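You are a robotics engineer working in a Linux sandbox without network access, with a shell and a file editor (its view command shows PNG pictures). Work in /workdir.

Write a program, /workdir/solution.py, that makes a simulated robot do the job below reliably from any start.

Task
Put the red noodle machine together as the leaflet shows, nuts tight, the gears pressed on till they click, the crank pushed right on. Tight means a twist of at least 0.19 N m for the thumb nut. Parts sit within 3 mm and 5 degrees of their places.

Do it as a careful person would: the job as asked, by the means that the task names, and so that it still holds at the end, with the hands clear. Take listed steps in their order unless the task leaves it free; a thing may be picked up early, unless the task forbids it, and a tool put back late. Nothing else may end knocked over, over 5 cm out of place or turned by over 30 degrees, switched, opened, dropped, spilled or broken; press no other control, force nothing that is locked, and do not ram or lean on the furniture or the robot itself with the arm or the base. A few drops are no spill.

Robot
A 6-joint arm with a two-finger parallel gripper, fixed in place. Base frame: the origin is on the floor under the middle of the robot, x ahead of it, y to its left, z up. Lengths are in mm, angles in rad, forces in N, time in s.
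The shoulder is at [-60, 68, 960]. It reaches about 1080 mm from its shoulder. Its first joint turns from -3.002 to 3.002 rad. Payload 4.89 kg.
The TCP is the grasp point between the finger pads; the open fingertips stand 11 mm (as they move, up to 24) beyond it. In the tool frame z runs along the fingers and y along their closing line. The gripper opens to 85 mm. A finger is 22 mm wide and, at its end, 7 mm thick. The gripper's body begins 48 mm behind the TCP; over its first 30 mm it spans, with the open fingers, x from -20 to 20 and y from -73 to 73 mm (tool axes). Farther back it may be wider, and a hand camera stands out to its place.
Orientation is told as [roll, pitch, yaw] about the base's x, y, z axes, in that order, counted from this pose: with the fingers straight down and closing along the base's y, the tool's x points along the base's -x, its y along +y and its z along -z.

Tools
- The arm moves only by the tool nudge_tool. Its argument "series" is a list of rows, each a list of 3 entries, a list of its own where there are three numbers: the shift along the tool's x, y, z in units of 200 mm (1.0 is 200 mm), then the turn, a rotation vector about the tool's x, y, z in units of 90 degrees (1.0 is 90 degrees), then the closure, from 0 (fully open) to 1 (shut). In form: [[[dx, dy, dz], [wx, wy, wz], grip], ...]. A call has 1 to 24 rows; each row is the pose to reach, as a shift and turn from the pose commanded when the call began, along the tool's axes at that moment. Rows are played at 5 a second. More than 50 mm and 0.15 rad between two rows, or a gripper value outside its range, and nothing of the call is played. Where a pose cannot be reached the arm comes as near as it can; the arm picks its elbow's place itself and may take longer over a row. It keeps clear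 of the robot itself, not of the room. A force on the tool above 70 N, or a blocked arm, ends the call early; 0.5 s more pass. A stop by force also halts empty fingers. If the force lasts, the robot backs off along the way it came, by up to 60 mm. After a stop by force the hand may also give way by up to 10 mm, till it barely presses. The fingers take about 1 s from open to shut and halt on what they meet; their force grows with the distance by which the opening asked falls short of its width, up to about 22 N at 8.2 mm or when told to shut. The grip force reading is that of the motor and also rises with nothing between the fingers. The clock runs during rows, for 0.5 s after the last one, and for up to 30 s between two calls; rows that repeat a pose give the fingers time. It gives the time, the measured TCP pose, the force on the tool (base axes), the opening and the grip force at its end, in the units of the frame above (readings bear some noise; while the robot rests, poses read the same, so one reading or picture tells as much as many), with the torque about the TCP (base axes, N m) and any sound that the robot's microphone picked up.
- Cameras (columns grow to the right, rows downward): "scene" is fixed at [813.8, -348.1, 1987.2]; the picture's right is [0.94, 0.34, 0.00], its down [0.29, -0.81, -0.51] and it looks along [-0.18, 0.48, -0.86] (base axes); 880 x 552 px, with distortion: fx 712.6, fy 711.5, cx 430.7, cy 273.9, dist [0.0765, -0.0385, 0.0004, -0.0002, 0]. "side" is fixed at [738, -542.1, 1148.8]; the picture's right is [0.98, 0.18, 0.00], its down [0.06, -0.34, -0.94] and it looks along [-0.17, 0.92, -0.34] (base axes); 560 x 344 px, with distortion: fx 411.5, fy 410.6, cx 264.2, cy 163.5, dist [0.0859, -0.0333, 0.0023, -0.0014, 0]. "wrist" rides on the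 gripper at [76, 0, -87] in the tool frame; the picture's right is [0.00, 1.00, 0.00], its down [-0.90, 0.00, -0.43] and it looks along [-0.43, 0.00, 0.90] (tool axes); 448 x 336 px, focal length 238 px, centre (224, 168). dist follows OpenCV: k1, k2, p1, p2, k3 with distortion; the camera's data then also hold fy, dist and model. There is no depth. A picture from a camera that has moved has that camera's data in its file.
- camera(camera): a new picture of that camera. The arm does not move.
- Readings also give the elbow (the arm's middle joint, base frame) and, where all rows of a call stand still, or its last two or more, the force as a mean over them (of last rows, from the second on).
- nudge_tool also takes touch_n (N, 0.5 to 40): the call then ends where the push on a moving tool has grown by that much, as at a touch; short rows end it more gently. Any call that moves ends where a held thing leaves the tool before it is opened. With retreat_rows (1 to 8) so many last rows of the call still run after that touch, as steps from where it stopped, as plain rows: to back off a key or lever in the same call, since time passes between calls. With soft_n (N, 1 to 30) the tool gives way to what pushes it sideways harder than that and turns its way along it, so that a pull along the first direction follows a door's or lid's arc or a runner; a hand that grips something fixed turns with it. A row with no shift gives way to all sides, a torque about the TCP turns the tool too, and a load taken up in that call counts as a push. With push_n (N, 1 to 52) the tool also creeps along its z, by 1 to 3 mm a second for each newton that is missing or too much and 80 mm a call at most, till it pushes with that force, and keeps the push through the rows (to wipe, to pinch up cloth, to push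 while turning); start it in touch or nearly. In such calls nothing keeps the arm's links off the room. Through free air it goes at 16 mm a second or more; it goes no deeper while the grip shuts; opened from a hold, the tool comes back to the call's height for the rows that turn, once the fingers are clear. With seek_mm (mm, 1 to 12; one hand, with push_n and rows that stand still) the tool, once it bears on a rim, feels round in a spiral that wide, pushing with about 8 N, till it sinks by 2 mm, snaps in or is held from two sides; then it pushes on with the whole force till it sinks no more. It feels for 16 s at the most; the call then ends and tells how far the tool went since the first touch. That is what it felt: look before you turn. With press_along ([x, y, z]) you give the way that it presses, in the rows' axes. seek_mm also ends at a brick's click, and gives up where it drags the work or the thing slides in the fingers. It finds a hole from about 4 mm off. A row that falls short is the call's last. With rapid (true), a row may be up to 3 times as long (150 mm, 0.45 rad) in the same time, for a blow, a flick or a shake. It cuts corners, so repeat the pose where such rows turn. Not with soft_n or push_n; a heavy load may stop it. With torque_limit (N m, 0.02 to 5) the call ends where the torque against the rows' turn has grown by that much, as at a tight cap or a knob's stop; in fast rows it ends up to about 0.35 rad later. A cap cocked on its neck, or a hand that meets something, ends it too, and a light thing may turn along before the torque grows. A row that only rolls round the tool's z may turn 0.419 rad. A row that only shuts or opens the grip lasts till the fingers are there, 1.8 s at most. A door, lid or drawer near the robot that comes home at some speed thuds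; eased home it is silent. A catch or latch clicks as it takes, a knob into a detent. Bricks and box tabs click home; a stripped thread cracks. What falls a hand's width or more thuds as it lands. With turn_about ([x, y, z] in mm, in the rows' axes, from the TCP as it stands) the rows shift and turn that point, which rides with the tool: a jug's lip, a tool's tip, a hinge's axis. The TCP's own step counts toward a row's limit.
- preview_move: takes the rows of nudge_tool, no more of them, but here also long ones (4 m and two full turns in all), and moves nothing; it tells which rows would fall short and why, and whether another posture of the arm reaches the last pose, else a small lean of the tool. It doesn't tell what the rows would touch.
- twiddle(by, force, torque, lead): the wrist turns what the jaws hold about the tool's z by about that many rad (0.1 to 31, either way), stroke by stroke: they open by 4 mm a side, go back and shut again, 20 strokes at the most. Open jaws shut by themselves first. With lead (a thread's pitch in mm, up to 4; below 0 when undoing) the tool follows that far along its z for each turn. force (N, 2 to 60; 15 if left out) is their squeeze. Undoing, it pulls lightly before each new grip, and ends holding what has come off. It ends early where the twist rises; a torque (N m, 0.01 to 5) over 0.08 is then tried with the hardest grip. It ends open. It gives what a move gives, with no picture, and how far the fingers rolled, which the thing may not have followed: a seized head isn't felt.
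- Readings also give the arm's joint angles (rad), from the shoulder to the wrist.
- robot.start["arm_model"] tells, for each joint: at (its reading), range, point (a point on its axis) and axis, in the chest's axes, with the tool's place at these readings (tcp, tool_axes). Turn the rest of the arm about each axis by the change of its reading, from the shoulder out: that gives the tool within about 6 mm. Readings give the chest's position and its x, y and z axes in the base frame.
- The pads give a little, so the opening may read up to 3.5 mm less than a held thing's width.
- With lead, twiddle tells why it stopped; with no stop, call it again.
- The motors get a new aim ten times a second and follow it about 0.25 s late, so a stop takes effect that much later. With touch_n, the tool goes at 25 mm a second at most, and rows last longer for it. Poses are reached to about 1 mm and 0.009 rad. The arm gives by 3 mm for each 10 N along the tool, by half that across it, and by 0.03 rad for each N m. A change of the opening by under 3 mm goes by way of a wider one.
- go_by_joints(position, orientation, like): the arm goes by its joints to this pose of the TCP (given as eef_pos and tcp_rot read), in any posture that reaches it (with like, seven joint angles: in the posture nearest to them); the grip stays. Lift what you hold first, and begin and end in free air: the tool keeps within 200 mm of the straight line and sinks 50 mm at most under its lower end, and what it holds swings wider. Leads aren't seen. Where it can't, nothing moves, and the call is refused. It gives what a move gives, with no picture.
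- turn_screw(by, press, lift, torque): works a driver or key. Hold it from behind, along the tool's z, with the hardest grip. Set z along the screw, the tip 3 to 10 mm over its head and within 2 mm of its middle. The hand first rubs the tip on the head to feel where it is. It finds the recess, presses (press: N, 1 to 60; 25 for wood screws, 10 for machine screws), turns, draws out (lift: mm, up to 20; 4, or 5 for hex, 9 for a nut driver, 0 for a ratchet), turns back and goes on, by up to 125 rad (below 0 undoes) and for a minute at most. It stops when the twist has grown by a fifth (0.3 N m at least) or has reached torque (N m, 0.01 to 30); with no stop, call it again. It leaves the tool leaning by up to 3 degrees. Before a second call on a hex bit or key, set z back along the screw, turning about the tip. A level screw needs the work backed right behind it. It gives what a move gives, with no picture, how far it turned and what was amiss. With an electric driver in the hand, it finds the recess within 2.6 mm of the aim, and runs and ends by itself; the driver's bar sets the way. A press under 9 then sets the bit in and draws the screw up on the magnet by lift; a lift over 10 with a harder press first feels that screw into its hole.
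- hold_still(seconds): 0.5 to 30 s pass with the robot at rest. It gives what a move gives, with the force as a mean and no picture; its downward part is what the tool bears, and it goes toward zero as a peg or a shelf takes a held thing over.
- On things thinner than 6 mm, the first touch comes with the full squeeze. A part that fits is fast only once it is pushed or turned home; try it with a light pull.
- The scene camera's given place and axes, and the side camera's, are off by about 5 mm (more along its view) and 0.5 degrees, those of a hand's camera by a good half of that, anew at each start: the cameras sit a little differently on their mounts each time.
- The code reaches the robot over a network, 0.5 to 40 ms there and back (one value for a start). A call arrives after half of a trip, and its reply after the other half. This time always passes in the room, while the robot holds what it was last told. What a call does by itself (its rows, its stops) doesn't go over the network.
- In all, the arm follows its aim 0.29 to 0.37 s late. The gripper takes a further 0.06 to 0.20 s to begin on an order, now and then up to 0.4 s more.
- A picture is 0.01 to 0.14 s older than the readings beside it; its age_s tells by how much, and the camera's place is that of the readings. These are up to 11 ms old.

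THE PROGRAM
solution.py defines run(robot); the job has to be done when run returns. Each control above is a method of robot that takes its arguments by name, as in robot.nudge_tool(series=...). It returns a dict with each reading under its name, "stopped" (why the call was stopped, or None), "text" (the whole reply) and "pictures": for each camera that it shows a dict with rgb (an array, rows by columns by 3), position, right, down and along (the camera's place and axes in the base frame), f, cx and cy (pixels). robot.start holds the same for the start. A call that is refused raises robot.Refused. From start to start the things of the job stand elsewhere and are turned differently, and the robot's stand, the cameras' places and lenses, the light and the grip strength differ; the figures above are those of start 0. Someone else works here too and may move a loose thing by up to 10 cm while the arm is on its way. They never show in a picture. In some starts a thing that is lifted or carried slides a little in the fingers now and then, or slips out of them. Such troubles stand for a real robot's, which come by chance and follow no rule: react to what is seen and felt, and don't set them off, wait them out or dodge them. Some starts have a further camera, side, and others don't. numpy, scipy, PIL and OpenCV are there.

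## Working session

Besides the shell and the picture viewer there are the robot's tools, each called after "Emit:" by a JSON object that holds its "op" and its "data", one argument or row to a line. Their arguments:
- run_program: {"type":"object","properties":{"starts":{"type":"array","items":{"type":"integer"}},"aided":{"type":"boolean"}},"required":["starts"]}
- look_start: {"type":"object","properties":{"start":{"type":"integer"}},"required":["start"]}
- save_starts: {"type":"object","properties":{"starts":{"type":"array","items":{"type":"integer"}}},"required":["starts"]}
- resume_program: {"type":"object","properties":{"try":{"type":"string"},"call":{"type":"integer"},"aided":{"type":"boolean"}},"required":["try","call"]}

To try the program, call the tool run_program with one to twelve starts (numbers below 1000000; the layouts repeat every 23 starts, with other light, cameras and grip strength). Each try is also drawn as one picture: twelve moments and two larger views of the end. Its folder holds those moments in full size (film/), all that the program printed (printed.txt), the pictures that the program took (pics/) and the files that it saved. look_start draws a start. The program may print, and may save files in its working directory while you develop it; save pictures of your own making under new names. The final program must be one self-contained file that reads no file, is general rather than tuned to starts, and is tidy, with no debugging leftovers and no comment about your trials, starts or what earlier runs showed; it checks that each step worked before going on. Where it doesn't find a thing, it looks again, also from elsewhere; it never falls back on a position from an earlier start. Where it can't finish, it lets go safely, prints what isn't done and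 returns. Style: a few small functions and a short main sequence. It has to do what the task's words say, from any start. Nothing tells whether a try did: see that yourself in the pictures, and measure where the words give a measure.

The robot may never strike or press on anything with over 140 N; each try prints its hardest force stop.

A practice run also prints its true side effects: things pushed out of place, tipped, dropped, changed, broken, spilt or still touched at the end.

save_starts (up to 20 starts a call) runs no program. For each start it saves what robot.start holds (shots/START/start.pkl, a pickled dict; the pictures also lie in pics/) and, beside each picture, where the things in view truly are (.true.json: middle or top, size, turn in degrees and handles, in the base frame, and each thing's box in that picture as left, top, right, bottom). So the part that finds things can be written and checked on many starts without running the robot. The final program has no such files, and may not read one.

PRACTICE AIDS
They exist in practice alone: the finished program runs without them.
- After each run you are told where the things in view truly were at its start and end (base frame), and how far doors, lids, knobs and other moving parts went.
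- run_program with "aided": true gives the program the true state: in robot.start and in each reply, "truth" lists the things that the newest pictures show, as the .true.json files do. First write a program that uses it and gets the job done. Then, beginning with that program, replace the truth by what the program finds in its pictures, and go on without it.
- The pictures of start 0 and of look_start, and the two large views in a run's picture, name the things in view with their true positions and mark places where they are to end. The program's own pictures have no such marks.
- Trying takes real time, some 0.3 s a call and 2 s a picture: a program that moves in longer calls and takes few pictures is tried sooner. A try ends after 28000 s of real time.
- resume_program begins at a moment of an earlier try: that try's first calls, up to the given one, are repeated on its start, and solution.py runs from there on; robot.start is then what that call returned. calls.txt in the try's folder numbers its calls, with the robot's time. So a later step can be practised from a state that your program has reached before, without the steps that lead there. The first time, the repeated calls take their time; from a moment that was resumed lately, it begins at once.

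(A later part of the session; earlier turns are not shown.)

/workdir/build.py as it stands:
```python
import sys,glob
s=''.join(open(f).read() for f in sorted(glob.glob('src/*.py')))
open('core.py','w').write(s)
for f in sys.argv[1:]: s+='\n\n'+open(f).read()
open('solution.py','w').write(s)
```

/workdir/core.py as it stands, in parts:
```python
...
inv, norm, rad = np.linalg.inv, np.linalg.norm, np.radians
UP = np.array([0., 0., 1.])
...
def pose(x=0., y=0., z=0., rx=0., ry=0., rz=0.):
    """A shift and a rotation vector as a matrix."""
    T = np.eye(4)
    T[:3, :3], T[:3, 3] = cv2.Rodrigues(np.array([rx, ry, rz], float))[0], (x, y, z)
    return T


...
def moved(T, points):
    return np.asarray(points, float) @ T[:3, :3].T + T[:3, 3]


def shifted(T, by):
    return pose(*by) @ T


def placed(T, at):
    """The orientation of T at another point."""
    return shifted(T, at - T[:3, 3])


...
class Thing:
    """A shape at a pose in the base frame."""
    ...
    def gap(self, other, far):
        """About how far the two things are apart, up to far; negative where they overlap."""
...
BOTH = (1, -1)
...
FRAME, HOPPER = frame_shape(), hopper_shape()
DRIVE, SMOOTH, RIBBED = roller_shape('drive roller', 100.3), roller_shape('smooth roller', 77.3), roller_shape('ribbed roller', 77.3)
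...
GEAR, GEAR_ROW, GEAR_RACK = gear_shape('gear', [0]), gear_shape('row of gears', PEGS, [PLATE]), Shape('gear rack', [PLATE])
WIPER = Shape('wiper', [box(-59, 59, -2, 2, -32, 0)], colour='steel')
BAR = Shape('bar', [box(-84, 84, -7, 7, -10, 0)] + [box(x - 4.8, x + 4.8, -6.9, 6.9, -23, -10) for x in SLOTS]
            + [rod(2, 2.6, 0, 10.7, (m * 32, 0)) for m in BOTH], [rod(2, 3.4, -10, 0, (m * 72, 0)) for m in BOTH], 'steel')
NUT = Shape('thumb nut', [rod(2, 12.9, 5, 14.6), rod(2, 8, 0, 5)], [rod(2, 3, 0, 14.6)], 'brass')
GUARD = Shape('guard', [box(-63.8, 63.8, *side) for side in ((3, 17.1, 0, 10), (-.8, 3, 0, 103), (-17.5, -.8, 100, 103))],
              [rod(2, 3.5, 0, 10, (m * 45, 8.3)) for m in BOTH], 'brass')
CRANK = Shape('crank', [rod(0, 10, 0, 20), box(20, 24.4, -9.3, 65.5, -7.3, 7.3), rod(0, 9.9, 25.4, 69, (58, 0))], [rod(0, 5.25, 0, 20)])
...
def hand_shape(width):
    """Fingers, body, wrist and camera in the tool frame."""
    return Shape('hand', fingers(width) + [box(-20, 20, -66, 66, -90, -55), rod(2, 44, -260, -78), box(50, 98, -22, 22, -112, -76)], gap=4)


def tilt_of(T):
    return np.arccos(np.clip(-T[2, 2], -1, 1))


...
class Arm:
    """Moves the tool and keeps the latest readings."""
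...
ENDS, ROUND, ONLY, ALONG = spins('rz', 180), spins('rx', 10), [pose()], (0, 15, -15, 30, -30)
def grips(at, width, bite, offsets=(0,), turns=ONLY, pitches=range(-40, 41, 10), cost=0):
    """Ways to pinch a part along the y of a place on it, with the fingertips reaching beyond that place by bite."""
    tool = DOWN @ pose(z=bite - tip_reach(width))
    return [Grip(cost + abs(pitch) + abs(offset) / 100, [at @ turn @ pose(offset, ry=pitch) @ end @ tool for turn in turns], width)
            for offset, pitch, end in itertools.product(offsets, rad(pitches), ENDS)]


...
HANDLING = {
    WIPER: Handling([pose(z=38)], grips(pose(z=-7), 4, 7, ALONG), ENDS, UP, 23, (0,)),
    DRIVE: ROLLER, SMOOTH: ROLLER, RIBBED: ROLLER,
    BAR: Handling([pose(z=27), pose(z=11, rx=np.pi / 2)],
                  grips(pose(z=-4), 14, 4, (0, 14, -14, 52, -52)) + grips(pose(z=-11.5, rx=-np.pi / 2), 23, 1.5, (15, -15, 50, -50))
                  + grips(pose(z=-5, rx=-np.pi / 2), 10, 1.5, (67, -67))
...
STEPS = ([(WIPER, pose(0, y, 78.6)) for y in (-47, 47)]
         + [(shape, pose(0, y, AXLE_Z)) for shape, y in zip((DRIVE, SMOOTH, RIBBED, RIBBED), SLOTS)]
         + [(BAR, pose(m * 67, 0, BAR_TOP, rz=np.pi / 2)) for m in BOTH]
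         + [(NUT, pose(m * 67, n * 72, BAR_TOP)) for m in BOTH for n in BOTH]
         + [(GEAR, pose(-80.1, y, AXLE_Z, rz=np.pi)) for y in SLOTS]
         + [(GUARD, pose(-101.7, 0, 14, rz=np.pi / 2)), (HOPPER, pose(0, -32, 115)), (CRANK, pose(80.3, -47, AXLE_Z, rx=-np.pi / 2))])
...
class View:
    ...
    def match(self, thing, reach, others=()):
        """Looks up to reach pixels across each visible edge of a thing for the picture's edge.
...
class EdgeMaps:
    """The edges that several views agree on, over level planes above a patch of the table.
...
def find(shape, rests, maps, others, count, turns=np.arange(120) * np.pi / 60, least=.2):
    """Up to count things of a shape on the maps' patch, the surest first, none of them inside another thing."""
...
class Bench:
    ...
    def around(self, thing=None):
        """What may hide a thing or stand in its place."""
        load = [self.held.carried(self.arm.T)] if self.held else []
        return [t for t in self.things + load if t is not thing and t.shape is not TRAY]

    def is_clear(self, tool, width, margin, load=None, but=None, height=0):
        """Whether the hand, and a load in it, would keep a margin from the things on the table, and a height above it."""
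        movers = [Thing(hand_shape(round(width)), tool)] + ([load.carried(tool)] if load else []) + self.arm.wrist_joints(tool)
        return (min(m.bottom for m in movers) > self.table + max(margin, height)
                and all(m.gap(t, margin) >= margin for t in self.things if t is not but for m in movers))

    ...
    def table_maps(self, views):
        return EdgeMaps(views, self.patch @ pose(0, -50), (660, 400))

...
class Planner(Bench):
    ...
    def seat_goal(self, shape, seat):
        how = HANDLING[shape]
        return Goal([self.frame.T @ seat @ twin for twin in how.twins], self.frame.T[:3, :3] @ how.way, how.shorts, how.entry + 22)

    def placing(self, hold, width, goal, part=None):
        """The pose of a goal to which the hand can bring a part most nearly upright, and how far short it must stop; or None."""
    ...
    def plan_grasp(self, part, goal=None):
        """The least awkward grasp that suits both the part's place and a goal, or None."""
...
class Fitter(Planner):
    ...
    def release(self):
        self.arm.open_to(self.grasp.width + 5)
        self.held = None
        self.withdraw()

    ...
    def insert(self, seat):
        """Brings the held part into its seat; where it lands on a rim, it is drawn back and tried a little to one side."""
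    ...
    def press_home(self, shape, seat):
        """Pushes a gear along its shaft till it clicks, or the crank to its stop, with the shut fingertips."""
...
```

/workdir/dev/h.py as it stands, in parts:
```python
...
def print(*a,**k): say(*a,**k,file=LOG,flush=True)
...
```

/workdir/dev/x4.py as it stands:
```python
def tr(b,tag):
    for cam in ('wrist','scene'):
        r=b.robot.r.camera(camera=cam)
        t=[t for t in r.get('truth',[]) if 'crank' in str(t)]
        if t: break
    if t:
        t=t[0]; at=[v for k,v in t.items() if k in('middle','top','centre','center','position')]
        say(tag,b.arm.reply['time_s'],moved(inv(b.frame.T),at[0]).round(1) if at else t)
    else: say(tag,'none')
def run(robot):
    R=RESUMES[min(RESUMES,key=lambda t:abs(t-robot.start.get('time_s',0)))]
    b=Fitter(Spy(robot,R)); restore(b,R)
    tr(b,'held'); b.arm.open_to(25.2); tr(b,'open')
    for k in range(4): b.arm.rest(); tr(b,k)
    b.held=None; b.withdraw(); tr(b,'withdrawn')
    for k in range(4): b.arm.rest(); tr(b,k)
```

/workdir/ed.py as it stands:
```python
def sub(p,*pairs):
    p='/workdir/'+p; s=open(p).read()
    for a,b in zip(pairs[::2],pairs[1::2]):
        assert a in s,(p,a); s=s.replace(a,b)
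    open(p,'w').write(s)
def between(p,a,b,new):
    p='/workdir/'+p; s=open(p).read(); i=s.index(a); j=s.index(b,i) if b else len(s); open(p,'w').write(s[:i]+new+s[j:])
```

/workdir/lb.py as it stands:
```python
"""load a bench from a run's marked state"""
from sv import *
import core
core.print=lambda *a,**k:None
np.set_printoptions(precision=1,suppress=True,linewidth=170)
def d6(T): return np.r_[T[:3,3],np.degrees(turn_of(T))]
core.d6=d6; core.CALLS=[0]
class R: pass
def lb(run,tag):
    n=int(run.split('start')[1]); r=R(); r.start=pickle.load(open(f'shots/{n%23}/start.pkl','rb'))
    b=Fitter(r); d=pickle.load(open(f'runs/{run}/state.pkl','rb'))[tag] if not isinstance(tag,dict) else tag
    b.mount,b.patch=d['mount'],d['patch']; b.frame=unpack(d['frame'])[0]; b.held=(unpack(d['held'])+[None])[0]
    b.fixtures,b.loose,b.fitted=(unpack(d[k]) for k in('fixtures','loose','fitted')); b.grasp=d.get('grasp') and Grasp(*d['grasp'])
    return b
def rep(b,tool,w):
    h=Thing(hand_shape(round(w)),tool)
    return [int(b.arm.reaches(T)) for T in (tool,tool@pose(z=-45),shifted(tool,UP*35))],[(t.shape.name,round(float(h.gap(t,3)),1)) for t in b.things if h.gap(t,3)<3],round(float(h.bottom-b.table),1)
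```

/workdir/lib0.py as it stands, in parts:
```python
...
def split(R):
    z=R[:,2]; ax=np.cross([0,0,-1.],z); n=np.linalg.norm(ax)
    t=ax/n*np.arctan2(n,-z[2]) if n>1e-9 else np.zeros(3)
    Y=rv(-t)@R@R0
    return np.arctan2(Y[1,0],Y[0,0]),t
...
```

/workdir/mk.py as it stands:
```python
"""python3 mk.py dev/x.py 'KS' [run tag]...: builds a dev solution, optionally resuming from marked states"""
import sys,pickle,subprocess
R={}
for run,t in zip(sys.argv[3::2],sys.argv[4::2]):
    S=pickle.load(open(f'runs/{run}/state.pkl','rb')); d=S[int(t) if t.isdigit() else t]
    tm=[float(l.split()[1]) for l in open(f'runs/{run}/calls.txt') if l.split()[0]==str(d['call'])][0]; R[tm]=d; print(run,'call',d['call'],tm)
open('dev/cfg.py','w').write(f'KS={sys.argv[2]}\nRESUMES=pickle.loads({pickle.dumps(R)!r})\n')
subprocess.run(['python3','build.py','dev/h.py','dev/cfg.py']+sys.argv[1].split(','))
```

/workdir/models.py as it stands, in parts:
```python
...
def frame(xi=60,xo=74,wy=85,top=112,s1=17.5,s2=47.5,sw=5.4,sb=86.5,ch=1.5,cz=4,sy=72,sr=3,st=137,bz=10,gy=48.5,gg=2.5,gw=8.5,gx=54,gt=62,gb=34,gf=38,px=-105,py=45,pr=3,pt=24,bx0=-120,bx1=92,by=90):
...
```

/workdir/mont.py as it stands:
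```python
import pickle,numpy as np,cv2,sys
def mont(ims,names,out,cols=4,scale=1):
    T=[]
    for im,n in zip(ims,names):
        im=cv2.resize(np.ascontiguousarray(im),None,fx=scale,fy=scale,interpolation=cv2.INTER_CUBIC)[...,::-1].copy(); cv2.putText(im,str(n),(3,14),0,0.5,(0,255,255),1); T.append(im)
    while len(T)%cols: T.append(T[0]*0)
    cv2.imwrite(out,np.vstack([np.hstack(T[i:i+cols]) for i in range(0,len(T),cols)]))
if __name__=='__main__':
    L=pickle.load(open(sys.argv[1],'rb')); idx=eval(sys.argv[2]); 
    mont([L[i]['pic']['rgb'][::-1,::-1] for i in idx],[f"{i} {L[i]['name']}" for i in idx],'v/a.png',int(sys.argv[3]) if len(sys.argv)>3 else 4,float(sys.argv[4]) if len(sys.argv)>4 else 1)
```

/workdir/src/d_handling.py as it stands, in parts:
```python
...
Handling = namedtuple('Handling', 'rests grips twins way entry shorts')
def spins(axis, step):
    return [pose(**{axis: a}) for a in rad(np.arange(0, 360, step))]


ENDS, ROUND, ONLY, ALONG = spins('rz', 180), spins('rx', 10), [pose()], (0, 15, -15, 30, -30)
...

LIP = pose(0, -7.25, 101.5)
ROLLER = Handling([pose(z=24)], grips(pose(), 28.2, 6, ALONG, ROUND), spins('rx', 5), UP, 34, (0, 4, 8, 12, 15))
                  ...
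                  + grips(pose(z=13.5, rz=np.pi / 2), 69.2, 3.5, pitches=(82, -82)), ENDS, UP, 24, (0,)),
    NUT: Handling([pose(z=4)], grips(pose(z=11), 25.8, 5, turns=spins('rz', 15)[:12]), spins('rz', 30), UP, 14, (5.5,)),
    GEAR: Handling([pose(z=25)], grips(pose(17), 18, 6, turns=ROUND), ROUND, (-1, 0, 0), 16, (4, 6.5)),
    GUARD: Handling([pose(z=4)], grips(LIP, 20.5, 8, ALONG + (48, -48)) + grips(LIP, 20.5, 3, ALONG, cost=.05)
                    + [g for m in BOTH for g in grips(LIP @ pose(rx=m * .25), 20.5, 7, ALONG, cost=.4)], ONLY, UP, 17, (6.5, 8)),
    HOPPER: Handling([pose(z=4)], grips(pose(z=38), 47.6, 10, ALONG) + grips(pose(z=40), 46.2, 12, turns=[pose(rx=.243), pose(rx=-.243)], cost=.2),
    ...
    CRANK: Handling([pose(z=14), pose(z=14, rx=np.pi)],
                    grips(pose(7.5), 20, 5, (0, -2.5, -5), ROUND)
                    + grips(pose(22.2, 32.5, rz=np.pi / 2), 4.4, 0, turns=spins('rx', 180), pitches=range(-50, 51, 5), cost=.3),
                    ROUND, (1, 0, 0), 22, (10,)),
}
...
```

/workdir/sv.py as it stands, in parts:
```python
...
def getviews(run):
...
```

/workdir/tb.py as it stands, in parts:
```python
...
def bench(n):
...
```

Emit:
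{"op": "resume_program", "data": {
  "try": "017_start34",
  "call": 818,
  "aided": true
}}

```text
start 34: the program ran to its end; ended at 1925 s after 22 calls; force stops 0; side effects: none; picture: runs/018_start34/film.png
truly, at the start (base frame, mm): machine frame middle [355.0, -630.0, 808.0], turned -29.0 degrees; roller wiper middle [582.0, -401.0, 762.0], turned -139.0 degrees; roller wiper middle [604.0, -427.0, 762.0], turned -139.0 degrees; drive roller middle [519.0, -337.0, 764.0], turned -49.0 degrees; smooth roller middle [466.0, -258.0, 764.0], turned -49.0 degrees; ribbed roller middle [559.0, -365.0, 764.0], turned -49.0 degrees; ribbed roller middle [497.0, -294.0, 764.0], turned -49.0 degrees; bearing bar middle [216.0, -745.0, 762.0], turned -135.0 degrees; bearing bar middle [286.0, -875.0, 761.0], turned -127.0 degrees; hopper middle [640.0, -468.0, 764.0], turned -139.0 degrees; gear guard middle [142.0, -748.0, 795.0], turned -142.0 degrees; crank middle [163.0, -941.0, 754.0], turned -45.0 degrees; gear middle [79.0, -757.0, 765.0], turned -47.0 degrees; gear middle [111.0, -789.0, 765.0], turned -48.0 degrees; gear middle [143.0, -821.0, 765.0], turned -49.0 degrees; gear middle [175.0, -853.0, 765.0], turned -50.0 degrees
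truly, at the end (base frame, mm): machine frame middle [355.0, -630.0, 808.0], turned -29.0 degrees; roller wiper middle [347.0, -679.0, 803.0], turned -28.0 degrees; roller wiper middle [393.0, -597.0, 803.0], turned -29.0 degrees; drive roller middle [351.0, -682.0, 834.0], turned 61.0 degrees; smooth roller middle [356.0, -650.0, 834.0], turned 61.0 degrees; ribbed roller middle [387.0, -594.0, 834.0], turned 61.0 degrees; ribbed roller middle [372.0, -621.0, 834.0], turned 61.0 degrees; bearing bar middle [312.0, -606.0, 857.0], turned -29.0 degrees; bearing bar middle [428.0, -670.0, 857.0], turned 151.0 degrees; hopper middle [355.0, -666.0, 874.0], turned 151.0 degrees; gear guard middle [281.0, -590.0, 805.0], turned -29.0 degrees; crank middle [455.0, -739.0, 800.0], turned 154.0 degrees; gear middle [318.0, -556.0, 834.0], turned 61.0 degrees; gear middle [303.0, -583.0, 834.0], turned 62.0 degrees; gear middle [286.0, -613.0, 834.0], turned 61.0 degrees; gear middle [272.0, -638.0, 834.0], turned 61.0 degrees
held 1913.0 [123.7 -21.2  78.9]
open 1914.6 [123.2 -45.4  59.9]
0 1915.6 [123.3 -47.7  59.9]
1 1916.6 [123.3 -47.7  59.9]
2 1917.7 [123.3 -47.7  59.9]
3 1918.7 [123.3 -47.7  59.9]
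withdrawn 1920.7 [123.3 -47.7  59.9]
0 1921.7 [123.3 -47.7  59.9]
1 1922.7 [123.3 -47.7  59.9]
2 1923.7 [123.3 -47.7  59.9]
3 1924.7 [123.3 -47.7  59.9]
```

```bash
cd /workdir && python3 - <<'E'
s=open('dev/x4.py').read()
s=s[:s.index("    tr(b,'held')")]+'''    b.release(); tr(b,'released')
    play=Arm.play
    def p(a,path,**o):
        r=play(a,path,**o); tr(b,str((inv(b.frame.T)@a.T)[:3,3].round(1))); return r
    Arm.play=p
    b.press_home(*STEPS[18])
'''
open('dev/x4.py','w').write(s)
E
python3 mk.py dev/x4.py "[]" 017_start34 18h; ls runs/017_start34/film; sed -n '816,826p' runs/017_start34/calls.txt | cut -c1-200
```

```text
017_start34 call 808 1897.3
00_0s.png
01_41s.png
02_89s.png
03_188s.png
04_294s.png
05_453s.png
06_696s.png
07_1068s.png
08_1413s.png
09_1740s.png
10_2034s.png
11_2395s.png
816 1908.6 s nudge_tool
817 1909.6 s nudge_tool
818 1912.0 s nudge_tool
819 1913.2 s nudge_tool
820 1915.2 s nudge_tool
821 1916.6 s nudge_tool
822 1918.4 s nudge_tool
823 1921.0 s nudge_tool
824 1924.0 s nudge_tool
825 1926.7 s nudge_tool
826 1929.3 s nudge_tool
```

Emit:
{"op": "resume_program", "data": {
  "try": "017_start34",
  "call": 818,
  "aided": true
}}

```text
start 34: the program ran to its end; ended at 1937 s after 24 calls; force stops 0; side effects: none; picture: runs/019_start34/film.png
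truly, at the start (base frame, mm): machine frame middle [355.0, -630.0, 808.0], turned -29.0 degrees; roller wiper middle [582.0, -401.0, 762.0], turned -139.0 degrees; roller wiper middle [604.0, -427.0, 762.0], turned -139.0 degrees; drive roller middle [519.0, -337.0, 764.0], turned -49.0 degrees; smooth roller middle [466.0, -258.0, 764.0], turned -49.0 degrees; ribbed roller middle [559.0, -365.0, 764.0], turned -49.0 degrees; ribbed roller middle [497.0, -294.0, 764.0], turned -49.0 degrees; bearing bar middle [216.0, -745.0, 762.0], turned -135.0 degrees; bearing bar middle [286.0, -875.0, 761.0], turned -127.0 degrees; hopper middle [640.0, -468.0, 764.0], turned -139.0 degrees; gear guard middle [142.0, -748.0, 795.0], turned -142.0 degrees; crank middle [163.0, -941.0, 754.0], turned -45.0 degrees; gear middle [79.0, -757.0, 765.0], turned -47.0 degrees; gear middle [111.0, -789.0, 765.0], turned -48.0 degrees; gear middle [143.0, -821.0, 765.0], turned -49.0 degrees; gear middle [175.0, -853.0, 765.0], turned -50.0 degrees
truly, at the end (base frame, mm): machine frame middle [355.0, -630.0, 808.0], turned -29.0 degrees; roller wiper middle [347.0, -679.0, 803.0], turned -28.0 degrees; roller wiper middle [393.0, -597.0, 803.0], turned -29.0 degrees; drive roller middle [351.0, -681.0, 834.0], turned 62.0 degrees; smooth roller middle [356.0, -650.0, 834.0], turned 61.0 degrees; ribbed roller middle [387.0, -594.0, 834.0], turned 61.0 degrees; ribbed roller middle [372.0, -621.0, 834.0], turned 61.0 degrees; bearing bar middle [311.0, -606.0, 857.0], turned -29.0 degrees; bearing bar middle [428.0, -670.0, 857.0], turned 151.0 degrees; hopper middle [355.0, -666.0, 874.0], turned 151.0 degrees; gear guard middle [281.0, -590.0, 805.0], turned -29.0 degrees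; crank middle [448.0, -733.0, 804.0], turned 142.0 degrees; gear middle [286.0, -613.0, 834.0], turned 61.0 degrees; gear middle [272.0, -638.0, 834.0], turned 62.0 degrees; thumb nut middle [276.0, -669.0, 871.0], turned -84.0 degrees; thumb nut middle [394.0, -733.0, 871.0], turned -177.0 degrees
released 1916.2 [123.8 -48.5  59.9]
[ 93.3 -21.5 158.4] 1917.6 [123.8 -48.5  59.9]
[135.1 -46.6 157.6] 1919.5 [123.8 -48.5  59.9]
[136.9 -47.8 111.3] 1922.1 [123.8 -48.5  59.9]
[130.  -48.1 112.3] 1923.9 [122.3 -45.9  61.9]
[123.8 -47.4 111.2] 1926.5 [120.1 -46.   62.9]
[116.2 -47.3 111.9] 1929.1 [115.6 -46.1  63.9]
[116.1 -47.2 112. ] 1931.7 [115.6 -46.1  64.9]
[115.9 -47.  112.2] 1934.3 [115.6 -46.1  64.9]
[120.  -47.  111.8] 1935.5 [114.3 -45.7  63.9]
[119.  -48.5 161.5] 1937.2 [114.3 -45.7  63.9]
```

```bash
cd /workdir && cat tb.py; cat > t27.py <<'E'
from lb import *
b=lb('017_start34',18); seat=STEPS[18][1]; part=[t for t in b.loose if t.shape is CRANK][0]
b.loose=[]
def minshort(hold,w):
    out=[]
    for roll in (-40,-30,-20,-10,0,10,20,30,40):
        res=[]
        for T in [b.frame.T@seat@tw for tw in ROUND]:
            tool=T@hold; z=(inv(b.frame.T)@tool)[:3,2]
            if z[2]<0 and abs(np.degrees(np.arctan2(z[1],-z[2]))-roll)<5:
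                for s in np.arange(0,12,1.):
                    t=shifted(tool,b.frame.T[:3,0]*s)
                    if all(b.is_clear(a,w+4,.8) for a in (t,t@pose(z=-32))): res.append(s); break
                else: res.append(99)
        out.append(int(min(res)) if res else -1)
    return out
me=Thing(CRANK,np.eye(4))
for pitch in (0,10,15,20,25,30):
  for off in (0,-2,-3,-4,-5):
    for g in grips(pose(7.5),20,5,(off,),ONLY,(pitch,-pitch))[:4]:
        h=g.holds[0]
        if h[0,2]<=0 and h[0,0]<0: print('hub',pitch,off,'gap %.1f'%Thing(hand_shape(30),h).gap(me,5),minshort(h,20)); break
for d in (23,32.5):
  for pitch in (0,20,-20,40,-40):
    h=grips(pose(22.2,d,rz=np.pi/2),4.4,0,pitches=(pitch,))[0].holds[0]; print('plate',d,pitch,'gap %.1f'%Thing(hand_shape(12),h).gap(me,5),minshort(h,4.4))
E
python3 t27.py
```

```text
"""planner test on truth-built benches"""
from ev import *
import core
core.print=lambda *a,**k:None
class R: pass
def bench(n):
    r=R(); r.start=pickle.load(open(f'shots/{n}/start.pkl','rb')); r.camera=lambda camera:r.start
    b=Fitter(r); b.find_trays(); tr=truth(n); cy=[t['yaw'] for t in tr if t['name']=='crank'][0]
    M={'machine frame':(FRAME,0),'roller wiper':(WIPER,0),'drive roller':(DRIVE,-90),'smooth roller':(SMOOTH,-90),'ribbed roller':(RIBBED,-90),'bearing bar':(BAR,-90),'hopper':(HOPPER,0),'gear guard':(GUARD,90),'crank':(CRANK,-90),'gear':(GEAR,0)}
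    for t in tr:
        s,d=M[t['name']]; T=pose(rz=rad(cy+90 if s is GEAR else t['yaw']+d)); T=placed(T,np.array(t['centre'])-moved(T,s.centre))
        if s is FRAME: T[2,3]=740; b.frame=Thing(s,T)
        else: b.loose.append(Thing(s,T))
    g=[t for t in b.loose if t.shape is GEAR]; b.fixtures.append(Thing(GEAR_RACK,placed(g[0].T,np.mean([t.T[:3,3] for t in g],0))))
    return b
if __name__=='__main__':
  for n in eval(sys.argv[1]):
    b=bench(n); print(n,end=': '); t0=time.time()
    for shape,seat in STEPS:
        if shape is not NUT:
            goal=b.seat_goal(shape,seat)
            g,part=min([(b.plan_grasp(p,goal),p) for p in b.loose if p.shape is shape],key=lambda x:x[0].cost if x[0] else 99)
            if g:
                tw,sh=b.placing(g.hold,g.width,goal); sl=(g.opening-g.width)/2
                a,c=round(np.degrees(tilt_of(part.T@g.hold))),round(np.degrees(tilt_of(tw@g.hold)))
                if a>10 or c>{SMOOTH:45,RIBBED:45,GEAR:20,CRANK:30}.get(shape,10) or sh>goal.shorts[0]: print(shape.name[:5],a,c,round(sl,1),sh,g.width,end=' | ')
            else: print('NO',shape.name,'(pick %s)'%bool(b.plan_grasp(part)),end=' | ')
            b.loose.remove(part)
        b.fitted.append(Thing(shape,seat))
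    print('%.0fs'%(time.time()-t0),flush=True)
hub 10 0 gap 0.0 [1, 1, 4, 7, 6, 6, 5, 1, 3]
hub 10 -2 gap 2.0 [3, 3, 6, 9, 8, 8, 7, 3, 5]
hub 10 -3 gap 3.0 [4, 4, 7, 10, 9, 9, 8, 4, 6]
hub 10 -4 gap 3.5 [5, 5, 8, 11, 10, 10, 9, 5, 7]
hub 10 -5 gap 4.5 [6, 6, 9, 99, 11, 11, 10, 6, 8]
hub 15 0 gap -0.8 [0, 0, 1, 4, 4, 3, 1, 0, 0]
hub 15 -2 gap 1.1 [1, 1, 3, 6, 6, 5, 3, 1, 2]
hub 15 -3 gap 2.1 [2, 2, 4, 7, 7, 6, 4, 2, 3]
hub 15 -4 gap 2.6 [3, 3, 5, 8, 8, 7, 5, 3, 4]
hub 15 -5 gap 3.6 [4, 4, 6, 9, 9, 8, 6, 4, 5]
hub 20 0 gap -1.8 [0, 0, 0, 1, 1, 0, 0, 0, 0]
hub 20 -2 gap 0.1 [1, 1, 1, 3, 3, 1, 1, 1, 1]
hub 20 -3 gap 0.9 [2, 2, 2, 4, 4, 2, 2, 2, 2]
hub 20 -4 gap 1.8 [3, 3, 3, 5, 5, 3, 3, 3, 3]
hub 20 -5 gap 2.8 [4, 4, 4, 6, 6, 4, 4, 4, 4]
hub 25 0 gap -2.8 [0, 0, 0, 0, 0, 0, 0, 0, 0]
hub 25 -2 gap -0.9 [2, 2, 2, 2, 2, 2, 2, 2, 2]
hub 25 -3 gap -0.0 [3, 3, 3, 3, 3, 3, 3, 3, 3]
hub 25 -4 gap 0.9 [4, 4, 4, 4, 4, 4, 4, 4, 4]
hub 25 -5 gap 1.8 [5, 5, 5, 5, 5, 5, 5, 5, 5]
hub 30 0 gap -3.0 [0, 0, 0, 0, 0, 0, 0, 0, 0]
hub 30 -2 gap -2.1 [1, 1, 1, 1, 1, 1, 1, 1, 1]
hub 30 -3 gap -1.2 [2, 2, 2, 2, 2, 2, 2, 2, 2]
hub 30 -4 gap -0.4 [3, 3, 3, 3, 3, 3, 3, 3, 3]
hub 30 -5 gap 0.5 [4, 4, 4, 4, 4, 4, 4, 4, 4]
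plate 23 0 gap 2.0 [99, 10, 9, 0, 0, 0, 4, 99, 99]
plate 23 20 gap 2.7 [10, 9, 0, 0, 0, 0, 0, 8, 99]
plate 23 -20 gap 0.6 [99, 99, 99, 9, 5, 3, 9, 99, 99]
plate 23 40 gap 2.8 [9, 2, 0, 0, 0, 0, 0, 3, 4]
plate 23 -40 gap -3.2 [99, 99, 99, 99, 11, 11, 99, 99, 99]
plate 32.5 0 gap 3.8 [99, 10, 9, 0, 0, 0, 0, 0, 99]
plate 32.5 20 gap 3.1 [10, 9, 0, 0, 0, 0, 0, 0, 2]
plate 32.5 -20 gap 3.8 [99, 99, 99, 11, 9, 7, 3, 7, 99]
plate 32.5 40 gap -1.3 [9, 0, 0, 0, 0, 0, 0, 0, 0]
plate 32.5 -40 gap 2.5 [99, 99, 99, 99, 99, 99, 99, 99, 99]
```

```bash
cd /workdir && python3 - <<'E'
from ed import *
sub('src/d_handling.py','''grips(pose(7.5), 20, 5, (0, -2.5, -5), ROUND)''','''grips(pose(7.5), 20, 5, (-2.5, -4, -5), ROUND, range(-40, 41, 5))''','ROUND, (1, 0, 0), 22, (10,))','ROUND, (1, 0, 0), 22, (2, 4))')
E
python3 build.py >/dev/null; python3 - <<'E'
from tb import *
for n in range(23):
    b=bench(n); b.fitted=[Thing(*s) for s in STEPS[:18]]; b.loose=[t for t in b.loose if t.shape is CRANK]; t0=time.time()
    goal=b.seat_goal(*STEPS[18]); p=b.loose[0]; g=b.plan_grasp(p,goal)
    if g:
        tw,sh=b.placing(g.hold,g.width,goal); print(n,round(g.cost,2),round(np.degrees(tilt_of(p.T@g.hold))),round(np.degrees(tilt_of(tw@g.hold))),sh,g.width,round(g.opening-g.width,1),'%.1fs'%(time.time()-t0),end=' | ')
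    else: print(n,'NO','%.1fs'%(time.time()-t0),end=' | ')
E
python3 - <<'E'
import sys; sys.path.insert(0,'/workdir')
from sv import *
V=getviews('017_start34'); print([v.call for v in V if v.call>826][:22])
E
```

```text
0 0.3 0 0 2 4.4 14.0 0.6s | 1 0.45 14 31 4 20 14 0.8s | 2 NO 3.8s | 3 0.45 14 31 4 20 14 0.8s | 4 NO 3.9s | 5 0.45 14 31 4 20 14 0.8s | 6 NO 3.9s | 7 0.3 0 0 2 4.4 14.0 0.5s | 8 NO 3.9s | 9 0.3 0 0 2 4.4 14.0 0.5s | 10 1.0 20 20 4 4.4 14.0 1.9s | 11 0.45 14 31 4 20 14 0.8s | 12 0.3 0 0 2 4.4 14.0 0.5s | 13 0.45 14 31 4 20 14 0.8s | 14 0.37 10 31 4 20 14 0.6s | 15 1.0 20 20 4 4.4 14.0 2.0s | 16 NO 4.2s | 17 NO 3.9s | 18 0.45 14 31 4 20 14 0.9s | 19 NO 3.8s | 20 0.37 10 31 4 20 14 0.7s | 21 0.3 0 0 2 4.4 14.0 0.6s | 22 0.3 0 0 2 4.4 14.0 0.6s | [832, 836, 839, 843, 846, 851, 854, 857, 861, 864, 867, 870, 873, 876, 879, 882, 886, 889, 892, 895, 898, 901]
```

```bash
cd /workdir && python3 sv.py 017_start34 "[836,839,851,854,857,867]" 3 .9 1
```

```text
(no output)
```

View /workdir/v/a.png

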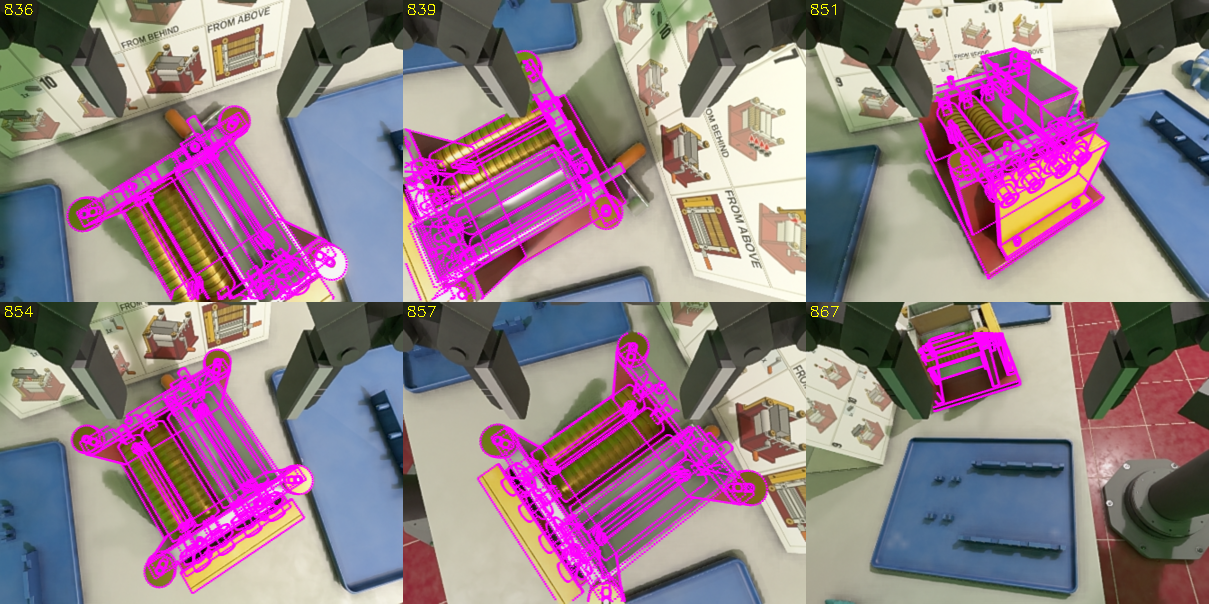

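```bash
cd /workdir
python3 - <<'E'
from ed import *
sub('src/d_handling.py','''    GUARD: Handling([pose(z=4)], grips(LIP, 20.5, 8, ALONG + (48, -48)) + grips(LIP, 20.5, 3, ALONG, cost=.05)
                    + [g for m in BOTH for g in grips(LIP @ pose(rx=m * .25), 20.5, 7, ALONG, cost=.4)], ONLY, UP, 17, (6.5, 8)),''',
'''    GUARD: Handling([pose(z=4)], grips(LIP, 20.5, 8, ALONG + (48, -48), pitches=STEEP) + grips(LIP, 20.5, 3, ALONG, cost=.05), ONLY, UP, 17, (6.5, 8)),''',
'''LIP = pose(0, -7.25, 101.5)''','''LIP, STEEP = pose(0, -7.25, 101.5), range(-50, 51, 5)''',
'pitches=range(-50, 51, 5), cost=.3','pitches=STEEP, cost=.3',
'''grips(pose(z=11), 25.8, 5, turns=spins('rz', 15)[:12])''','''[g for bite in (5, 3, 1) for g in grips(pose(z=11), 25.8, bite, turns=spins('rz', 15)[:12], cost=(5 - bite) / 16)]''',
'ROUND, (1, 0, 0), 22, (2, 4))','ROUND, (1, 0, 0), 22, (2, 4, 5))')
E
python3 build.py >/dev/null; cat > t28.py <<'E'
from tb import *
for k in eval(sys.argv[1]):
  for n in range(23):
    b=bench(n); b.fitted=[Thing(*s) for s in STEPS[:k]]; b.loose=[t for t in b.loose if t.shape in [s for s,_ in STEPS[k:]]]; t0=time.time()
    goal=b.seat_goal(*STEPS[k]); p=[t for t in b.loose if t.shape is STEPS[k][0]][0]; g=b.plan_grasp(p,goal)
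    if g:
        tw,sh=b.placing(g.hold,g.width,goal); print(n,round(g.cost,2),round(np.degrees(tilt_of(p.T@g.hold))),round(np.degrees(tilt_of(tw@g.hold))),sh,g.width,end=' | ')
    else:
        g=b.plan_grasp(p); print(n,'NO',g and round(np.degrees(tilt_of(p.T@g.hold))),g and g.width,end=' | ')
  print('\n')
E
python3 t28.py "(16,17,18)"
```

```text
0 0.05 0 0 6.5 20.5 | 1 0.05 0 0 6.5 20.5 | 2 NO 15 20.5 | 3 NO 15 20.5 | 4 0.4 10 10 8 20.5 | 5 0.05 0 0 6.5 20.5 | 6 0.55 10 10 8 20.5 | 7 0.05 0 0 6.5 20.5 | 8 0.4 10 10 8 20.5 | 9 0.05 0 0 6.5 20.5 | 10 0.05 0 0 6.5 20.5 | 11 0.05 0 0 6.5 20.5 | 12 0.05 0 0 6.5 20.5 | 13 0.05 0 0 6.5 20.5 | 14 0.05 0 0 6.5 20.5 | 15 0.05 0 0 6.5 20.5 | 16 0.2 0 0 6.5 20.5 | 17 NO 10 20.5 | 18 0.05 0 0 6.5 20.5 | 19 NO 15 20.5 | 20 0.05 0 0 6.5 20.5 | 21 0.05 0 0 6.5 20.5 | 22 NO 30 20.5 | 

0 0.0 0 0 0 47.6 | 1 0.0 0 0 0 47.6 | 2 0.35 10 10 0 47.6 | 3 0.5 10 10 0 47.6 | 4 0.0 0 0 0 47.6 | 5 0.0 0 0 0 47.6 | 6 0.0 0 0 0 47.6 | 7 0.0 0 0 0 47.6 | 8 0.0 0 0 0 47.6 | 9 0.97 24 24 0 46.2 | 10 0.0 0 0 0 47.6 | 11 0.0 0 0 0 47.6 | 12 0.0 0 0 0 47.6 | 13 0.0 0 0 0 47.6 | 14 0.0 0 0 0 47.6 | 15 0.0 0 0 0 47.6 | 16 0.0 0 0 0 47.6 | 17 0.0 0 0 0 47.6 | 18 0.0 0 0 0 47.6 | 19 0.0 0 0 0 47.6 | 20 0.67 17 17 0 46.2 | 21 0.44 14 14 0 46.2 | 22 0.35 10 10 0 47.6 | 

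0 0.3 0 0 2 4.4 | 1 0.45 14 31 4 20 | 2 NO 20 20 | 3 0.45 14 31 4 20 | 4 NO 20 20 | 5 0.45 14 31 4 20 | 6 1.17 25 25 5 4.4 | 7 0.3 0 0 2 4.4 | 8 NO 21 20 | 9 0.3 0 0 2 4.4 | 10 1.0 20 20 4 4.4 | 11 0.45 14 31 4 20 | 12 0.3 0 0 2 4.4 | 13 0.45 14 31 4 20 | 14 0.37 10 31 4 20 | 15 1.0 20 20 4 4.4 | 16 1.17 25 25 5 4.4 | 17 NO 45 4.4 | 18 0.45 14 31 4 20 | 19 NO 20 20 | 20 0.37 10 31 4 20 | 21 0.3 0 0 2 4.4 | 22 0.3 0 0 2 4.4 | 
```

```bash
cd /workdir && cat > t29.py <<'E'
from lb import *
V=getviews('017_start34'); b=lb('017_start34',18); b.loose=[]
calls=[v.call for v in V if v.call>826]; print(calls[:30])
def grp(a,n): return [v for v in V if v.call>=a][:n]
for a,n,c in ((832,4,moved(b.frame.T,(110,-47,0))),(846,4,b.frame.centre),(861,14,None)):
    vs=grp(a,n); maps=b.table_maps(vs) if c is None else EdgeMaps(vs,placed(b.patch,np.r_[c[:2],b.table]),(170,170))
    print(a,[(d6(inv(b.frame.T)@t.T).round()[[0,1,2,5]].tolist(),round(t.support,2),round(t.evidence)) for t in find(CRANK,HANDLING[CRANK].rests,maps,b.around(),3,least=0)])
for r in ('017_start23','017_start39'):
    V=getviews(r); b=lb(r,0); vs=V[:14]; maps=b.table_maps(vs); L=b.loose
    for v in vs: v.T=v.nominal@b.mount
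    for s in (CRANK,NUT,BAR,WIPER,HOPPER,GUARD,GEAR,SMOOTH):
        b.loose=[t for t in L if t.shape is not s and not (s is SMOOTH and 'roller' in t.shape.name)]; n=len(L)-len(b.loose)
        print(s.name,n,[(round(t.support,2),round(t.evidence)) for t in find(s,HANDLING[s].rests,maps,b.around(),n+2,least=0)])
E
python3 t29.py
```

```text
[832, 836, 839, 843, 846, 851, 854, 857, 861, 864, 867, 870, 873, 876, 879, 882, 886, 889, 892, 895, 898, 901, 904, 907, 910, 915, 918, 921, 925, 928]
832 [([90.0, -103.0, 9.0, 9.0], np.float64(0.55), 220), ([140.0, -52.0, -6.0, -13.0], np.float64(0.33), 138), ([135.0, -74.0, -6.0, -13.0], np.float64(0.29), 97)]
846 [([-73.0, 114.0, 16.0, 1.0], np.float64(0.25), -1), ([-212.0, -120.0, 7.0, -0.0], np.float64(0.23), 24), ([45.0, -193.0, 10.0, 73.0], np.float64(0.22), -25)]
861 [([-148.0, 677.0, 9.0, 68.0], np.float64(0.36), 18), ([-121.0, 668.0, 16.0, 4.0], np.float64(0.35), 17), ([-165.0, 340.0, 16.0, 3.0], np.float64(0.34), 80)]
crank 1 [(np.float64(0.52), 190), (np.float64(0.39), 13), (np.float64(0.36), 62)]
thumb nut 4 [(np.float64(0.75), 157), (np.float64(0.73), 162), (np.float64(0.73), 150), (np.float64(0.7), 100), (np.float64(0.19), -13), (np.float64(0.1), -16)]
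bar 2 [(np.float64(0.57), 605), (np.float64(0.51), 478), (np.float64(0.23), 141), (np.float64(0.22), 138)]
wiper 2 [(np.float64(0.69), 426), (np.float64(0.66), 400)]
hopper 1 [(np.float64(0.52), 618), (np.float64(0.36), 70)]
guard 1 [(np.float64(0.64), 576), (np.float64(0.21), 164)]
gear 4 [(np.float64(0.36), 27), (np.float64(0.19), -22), (np.float64(0.18), -28), (np.float64(0.13), -25)]
smooth roller 4 [(np.float64(0.52), 230), (np.float64(0.48), 237), (np.float64(0.4), 120), (np.float64(0.36), 86), (np.float64(0.31), 30), (np.float64(0.3), 43)]
crank 1 [(np.float64(0.57), 250), (np.float64(0.32), 107), (np.float64(0.31), 20)]
thumb nut 4 [(np.float64(0.78), 166), (np.float64(0.7), 154), (np.float64(0.66), 142), (np.float64(0.65), 126), (np.float64(0.16), -10), (np.float64(0.14), -15)]
bar 2 [(np.float64(0.56), 638), (np.float64(0.48), 418), (np.float64(0.25), 176), (np.float64(0.24), 223)]
wiper 2 [(np.float64(0.68), 427), (np.float64(0.56), 310), (np.float64(0.38), 146), (np.float64(0.36), 178)]
hopper 1 [(np.float64(0.55), 704), (np.float64(0.33), 47), (np.float64(0.31), 96)]
guard 1 [(np.float64(0.65), 723), (np.float64(0.44), 360)]
gear 4 [(np.float64(0.39), 20), (np.float64(0.36), 53), (np.float64(0.33), 33), (np.float64(0.33), 28), (np.float64(0.32), 26), (np.float64(0.24), 15)]
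smooth roller 4 [(np.float64(0.51), 250), (np.float64(0.47), 259), (np.float64(0.37), 88), (np.float64(0.36), 84), (np.float64(0.29), 21)]
```

```bash
cd /workdir && cat > st.py <<'E'
"""python3 st.py 'glob': statistics of dev logs"""
import sys,glob,re,collections,numpy as np
C=collections.defaultdict(list); I=collections.defaultdict(list)
names='wiper wiper drive smooth ribbed ribbed bar bar nut nut nut nut gear gear gear gear guard hopper crank -'.split()
for f in sorted(glob.glob('runs/'+sys.argv[1]+'/log.txt')):
    k=0
    for l in open(f):
        if m:=re.match(r'== (\d+) ',l): k=int(m[1])
        if m:=re.match(r'\s+confirm (.*?) \[.*z \S+ (\S+) (\S+) \[',l): C[m[1]].append((float(m[2]),float(m[3])))
        if m:=re.match(r'\s+inspect 1 \[(.*)\] (\S+)',l): I[names[k]].append(float(m[2]))
        if m:=re.match(r'\s+#(\d+) held \[(.*?)\] (\S+) \[(.*?)\] (\S+) w',l):
            if float(m[5])>float(m[3])+20 and names[k]!='wiper': print(f.split('/')[1],names[k],l.strip())
for k,v in C.items(): print(k,len(v),np.percentile(v,[0,10,50],axis=0).round(2).T.tolist())
for k,v in I.items(): print('inspect',k,len(v),np.percentile(v,[0,10,50]).round(2))
E
python3 st.py "017*" | cut -c1-170
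```

```text
017_start23 bar #324 held [-0.  -0.1  0.   0.  -0.  -0. ] 9 [-0.7 -0.1  2.9  0.  -0.4 -0. ] 66 w14.1
017_start23 bar #355 held [-0.  -0.1  0.   0.  -0.  -0. ] 10 [-1.4 -0.1  3.   0.1 -1.9 -0.1] 63 w14.0
017_start23 gear #549 held [-0.1 -0.  -0.   0.   0.  -0. ] -11 [-2.4  0.1  2.8 -0.   0.2  0.1] 11 w17.5
017_start23 gear #599 held [-0. -0.  0.  0. -0. -0.] -10 [-2.2 -0.   3.3  0.  -0.3 -0. ] 11 w18.5
017_start23 gear #673 held [-0.  0. -0.  0.  0.  0.] -16 [-1.6 -0.   0.5 -0.  -0.6 -0. ] 8 w17.6
017_start23 guard #707 held [ 0.   0.  -0.  -0.1  0.  -0. ] 85 [ 5.6 -0.1 -0.6 -0.3 -2.9  0.2] 119 w21.1
017_start23 guard #710 held [-0.1 -0.1 -0.   0.1 -0.1  0.1] 74 [-0.2 -0.2 -0.5  0.2 -0.1  0.1] 120 w21.1
017_start23 guard #713 held [ 0.1 -0.2 -0.   0.1  0.1  0. ] 85 [ 0.1 -0.2 -0.1  0.1  0.1  0. ] 124 w21.1
017_start25 ribbed #259 held [-0.   0.1 -0.  -0.   0.   0.1] -0 [ 0.4  0.2  0.1 -0.   2.6 -0.1] 23 w28.0
017_start25 nut #395 held [-0.1 -0.  -0.   0.   0.  -0. ] 2 [-0.9  0.   0.2 -0.  -0.2 -0. ] 24 w25.9
017_start31 crank #762 held [-0.1 -0.2 -0.  -0.  -0.   0.1] 2 [-1.5 -0.2  3.   0.1 -3.3  0. ] 35 w4.7
017_start34 gear #544 held [ 0.  -0.2  0.  -0.6  0.  -0.1] 91 [ 5.9 -0.2 -0.4 -0.6 -3.2  0.1] 118 w20.6
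017_start34 gear #547 held [-0.2  0.  -0.   0.1 -0.1  0.3] 63 [-5.8  0.1  0.6  0.1  3.1  0. ] 93 w20.6
017_start34 gear #655 held [-0.1 -0.  -0.   0.   0.  -0. ] -8 [-0.9  0.   0.2  0.  -0.3  0. ] 13 w17.4
017_start40 bar #411 held [-0.1  0.  -0.  -0.1  0.   0. ] 50 [-0.8  0.   0.3 -0.1  1.3  0.1] 73 w69.9
017_start40 nut #641 held [-0.1  0.1 -0.  -0.  -0.1 -0.1] 104 [-0.8  0.1 -0.2 -0.   0.  -0.1] 130 w20.7
017_start40 gear #722 held [ 0.1  0.   0.   0.  -0.   0. ] -10 [ 0.9  0.  -0.1  0.   0.6  0. ] 14 w17.9
017_start40 guard #874 held [ 0.1 -0.3  0.  -0.   0.1 -0. ] 75 [ 1.  -0.4 -0.1 -0.  -0.3 -0.2] 119 w20.8
017_start43 drive #144 held [ 0.  -0.  -0.  -0.  -0.   0.1] 30 [-1.3 -0.  -0.7 -0.   0.   0.1] 56 w28.3
017_start43 smooth #230 held [ 0.  -0.1 -0.  -0.  -0.   0. ] 35 [-1.2 -0.1 -0.4 -0.   0.5  0. ] 59 w27.8
wiper 32 [[0.45, 0.53, 0.64], [0.47, 0.49, 0.66]]
drive roller 16 [[0.47, 0.48, 0.52], [0.44, 0.48, 0.5]]
smooth roller 17 [[0.47, 0.49, 0.53], [0.43, 0.47, 0.52]]
ribbed roller 32 [[0.35, 0.36, 0.4], [0.34, 0.36, 0.41]]
bar 36 [[0.41, 0.44, 0.56], [0.39, 0.48, 0.59]]
thumb nut 56 [[0.29, 0.44, 0.67], [0.46, 0.52, 0.64]]
gear 40 [[0.27, 0.33, 0.41], [0.32, 0.35, 0.4]]
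guard 24 [[0.64, 0.65, 0.66], [0.55, 0.6, 0.7]]
hopper 10 [[0.05, 0.53, 0.64], [0.05, 0.55, 0.68]]
crank 21 [[0.04, 0.04, 0.56], [0.04, 0.06, 0.61]]
inspect wiper 16 [0.57 0.66 0.74]
inspect drive 8 [0.46 0.47 0.51]
inspect smooth 8 [0.47 0.48 0.58]
inspect ribbed 16 [0.25 0.32 0.39]
inspect bar 16 [0.43 0.52 0.6 ]
inspect nut 28 [0.59 0.6  0.64]
inspect gear 20 [0.52 0.53 0.56]
inspect guard 4 [0.68 0.7  0.74]
inspect hopper 4 [0.6  0.61 0.63]
inspect crank 4 [0.07 0.11 0.28]
```

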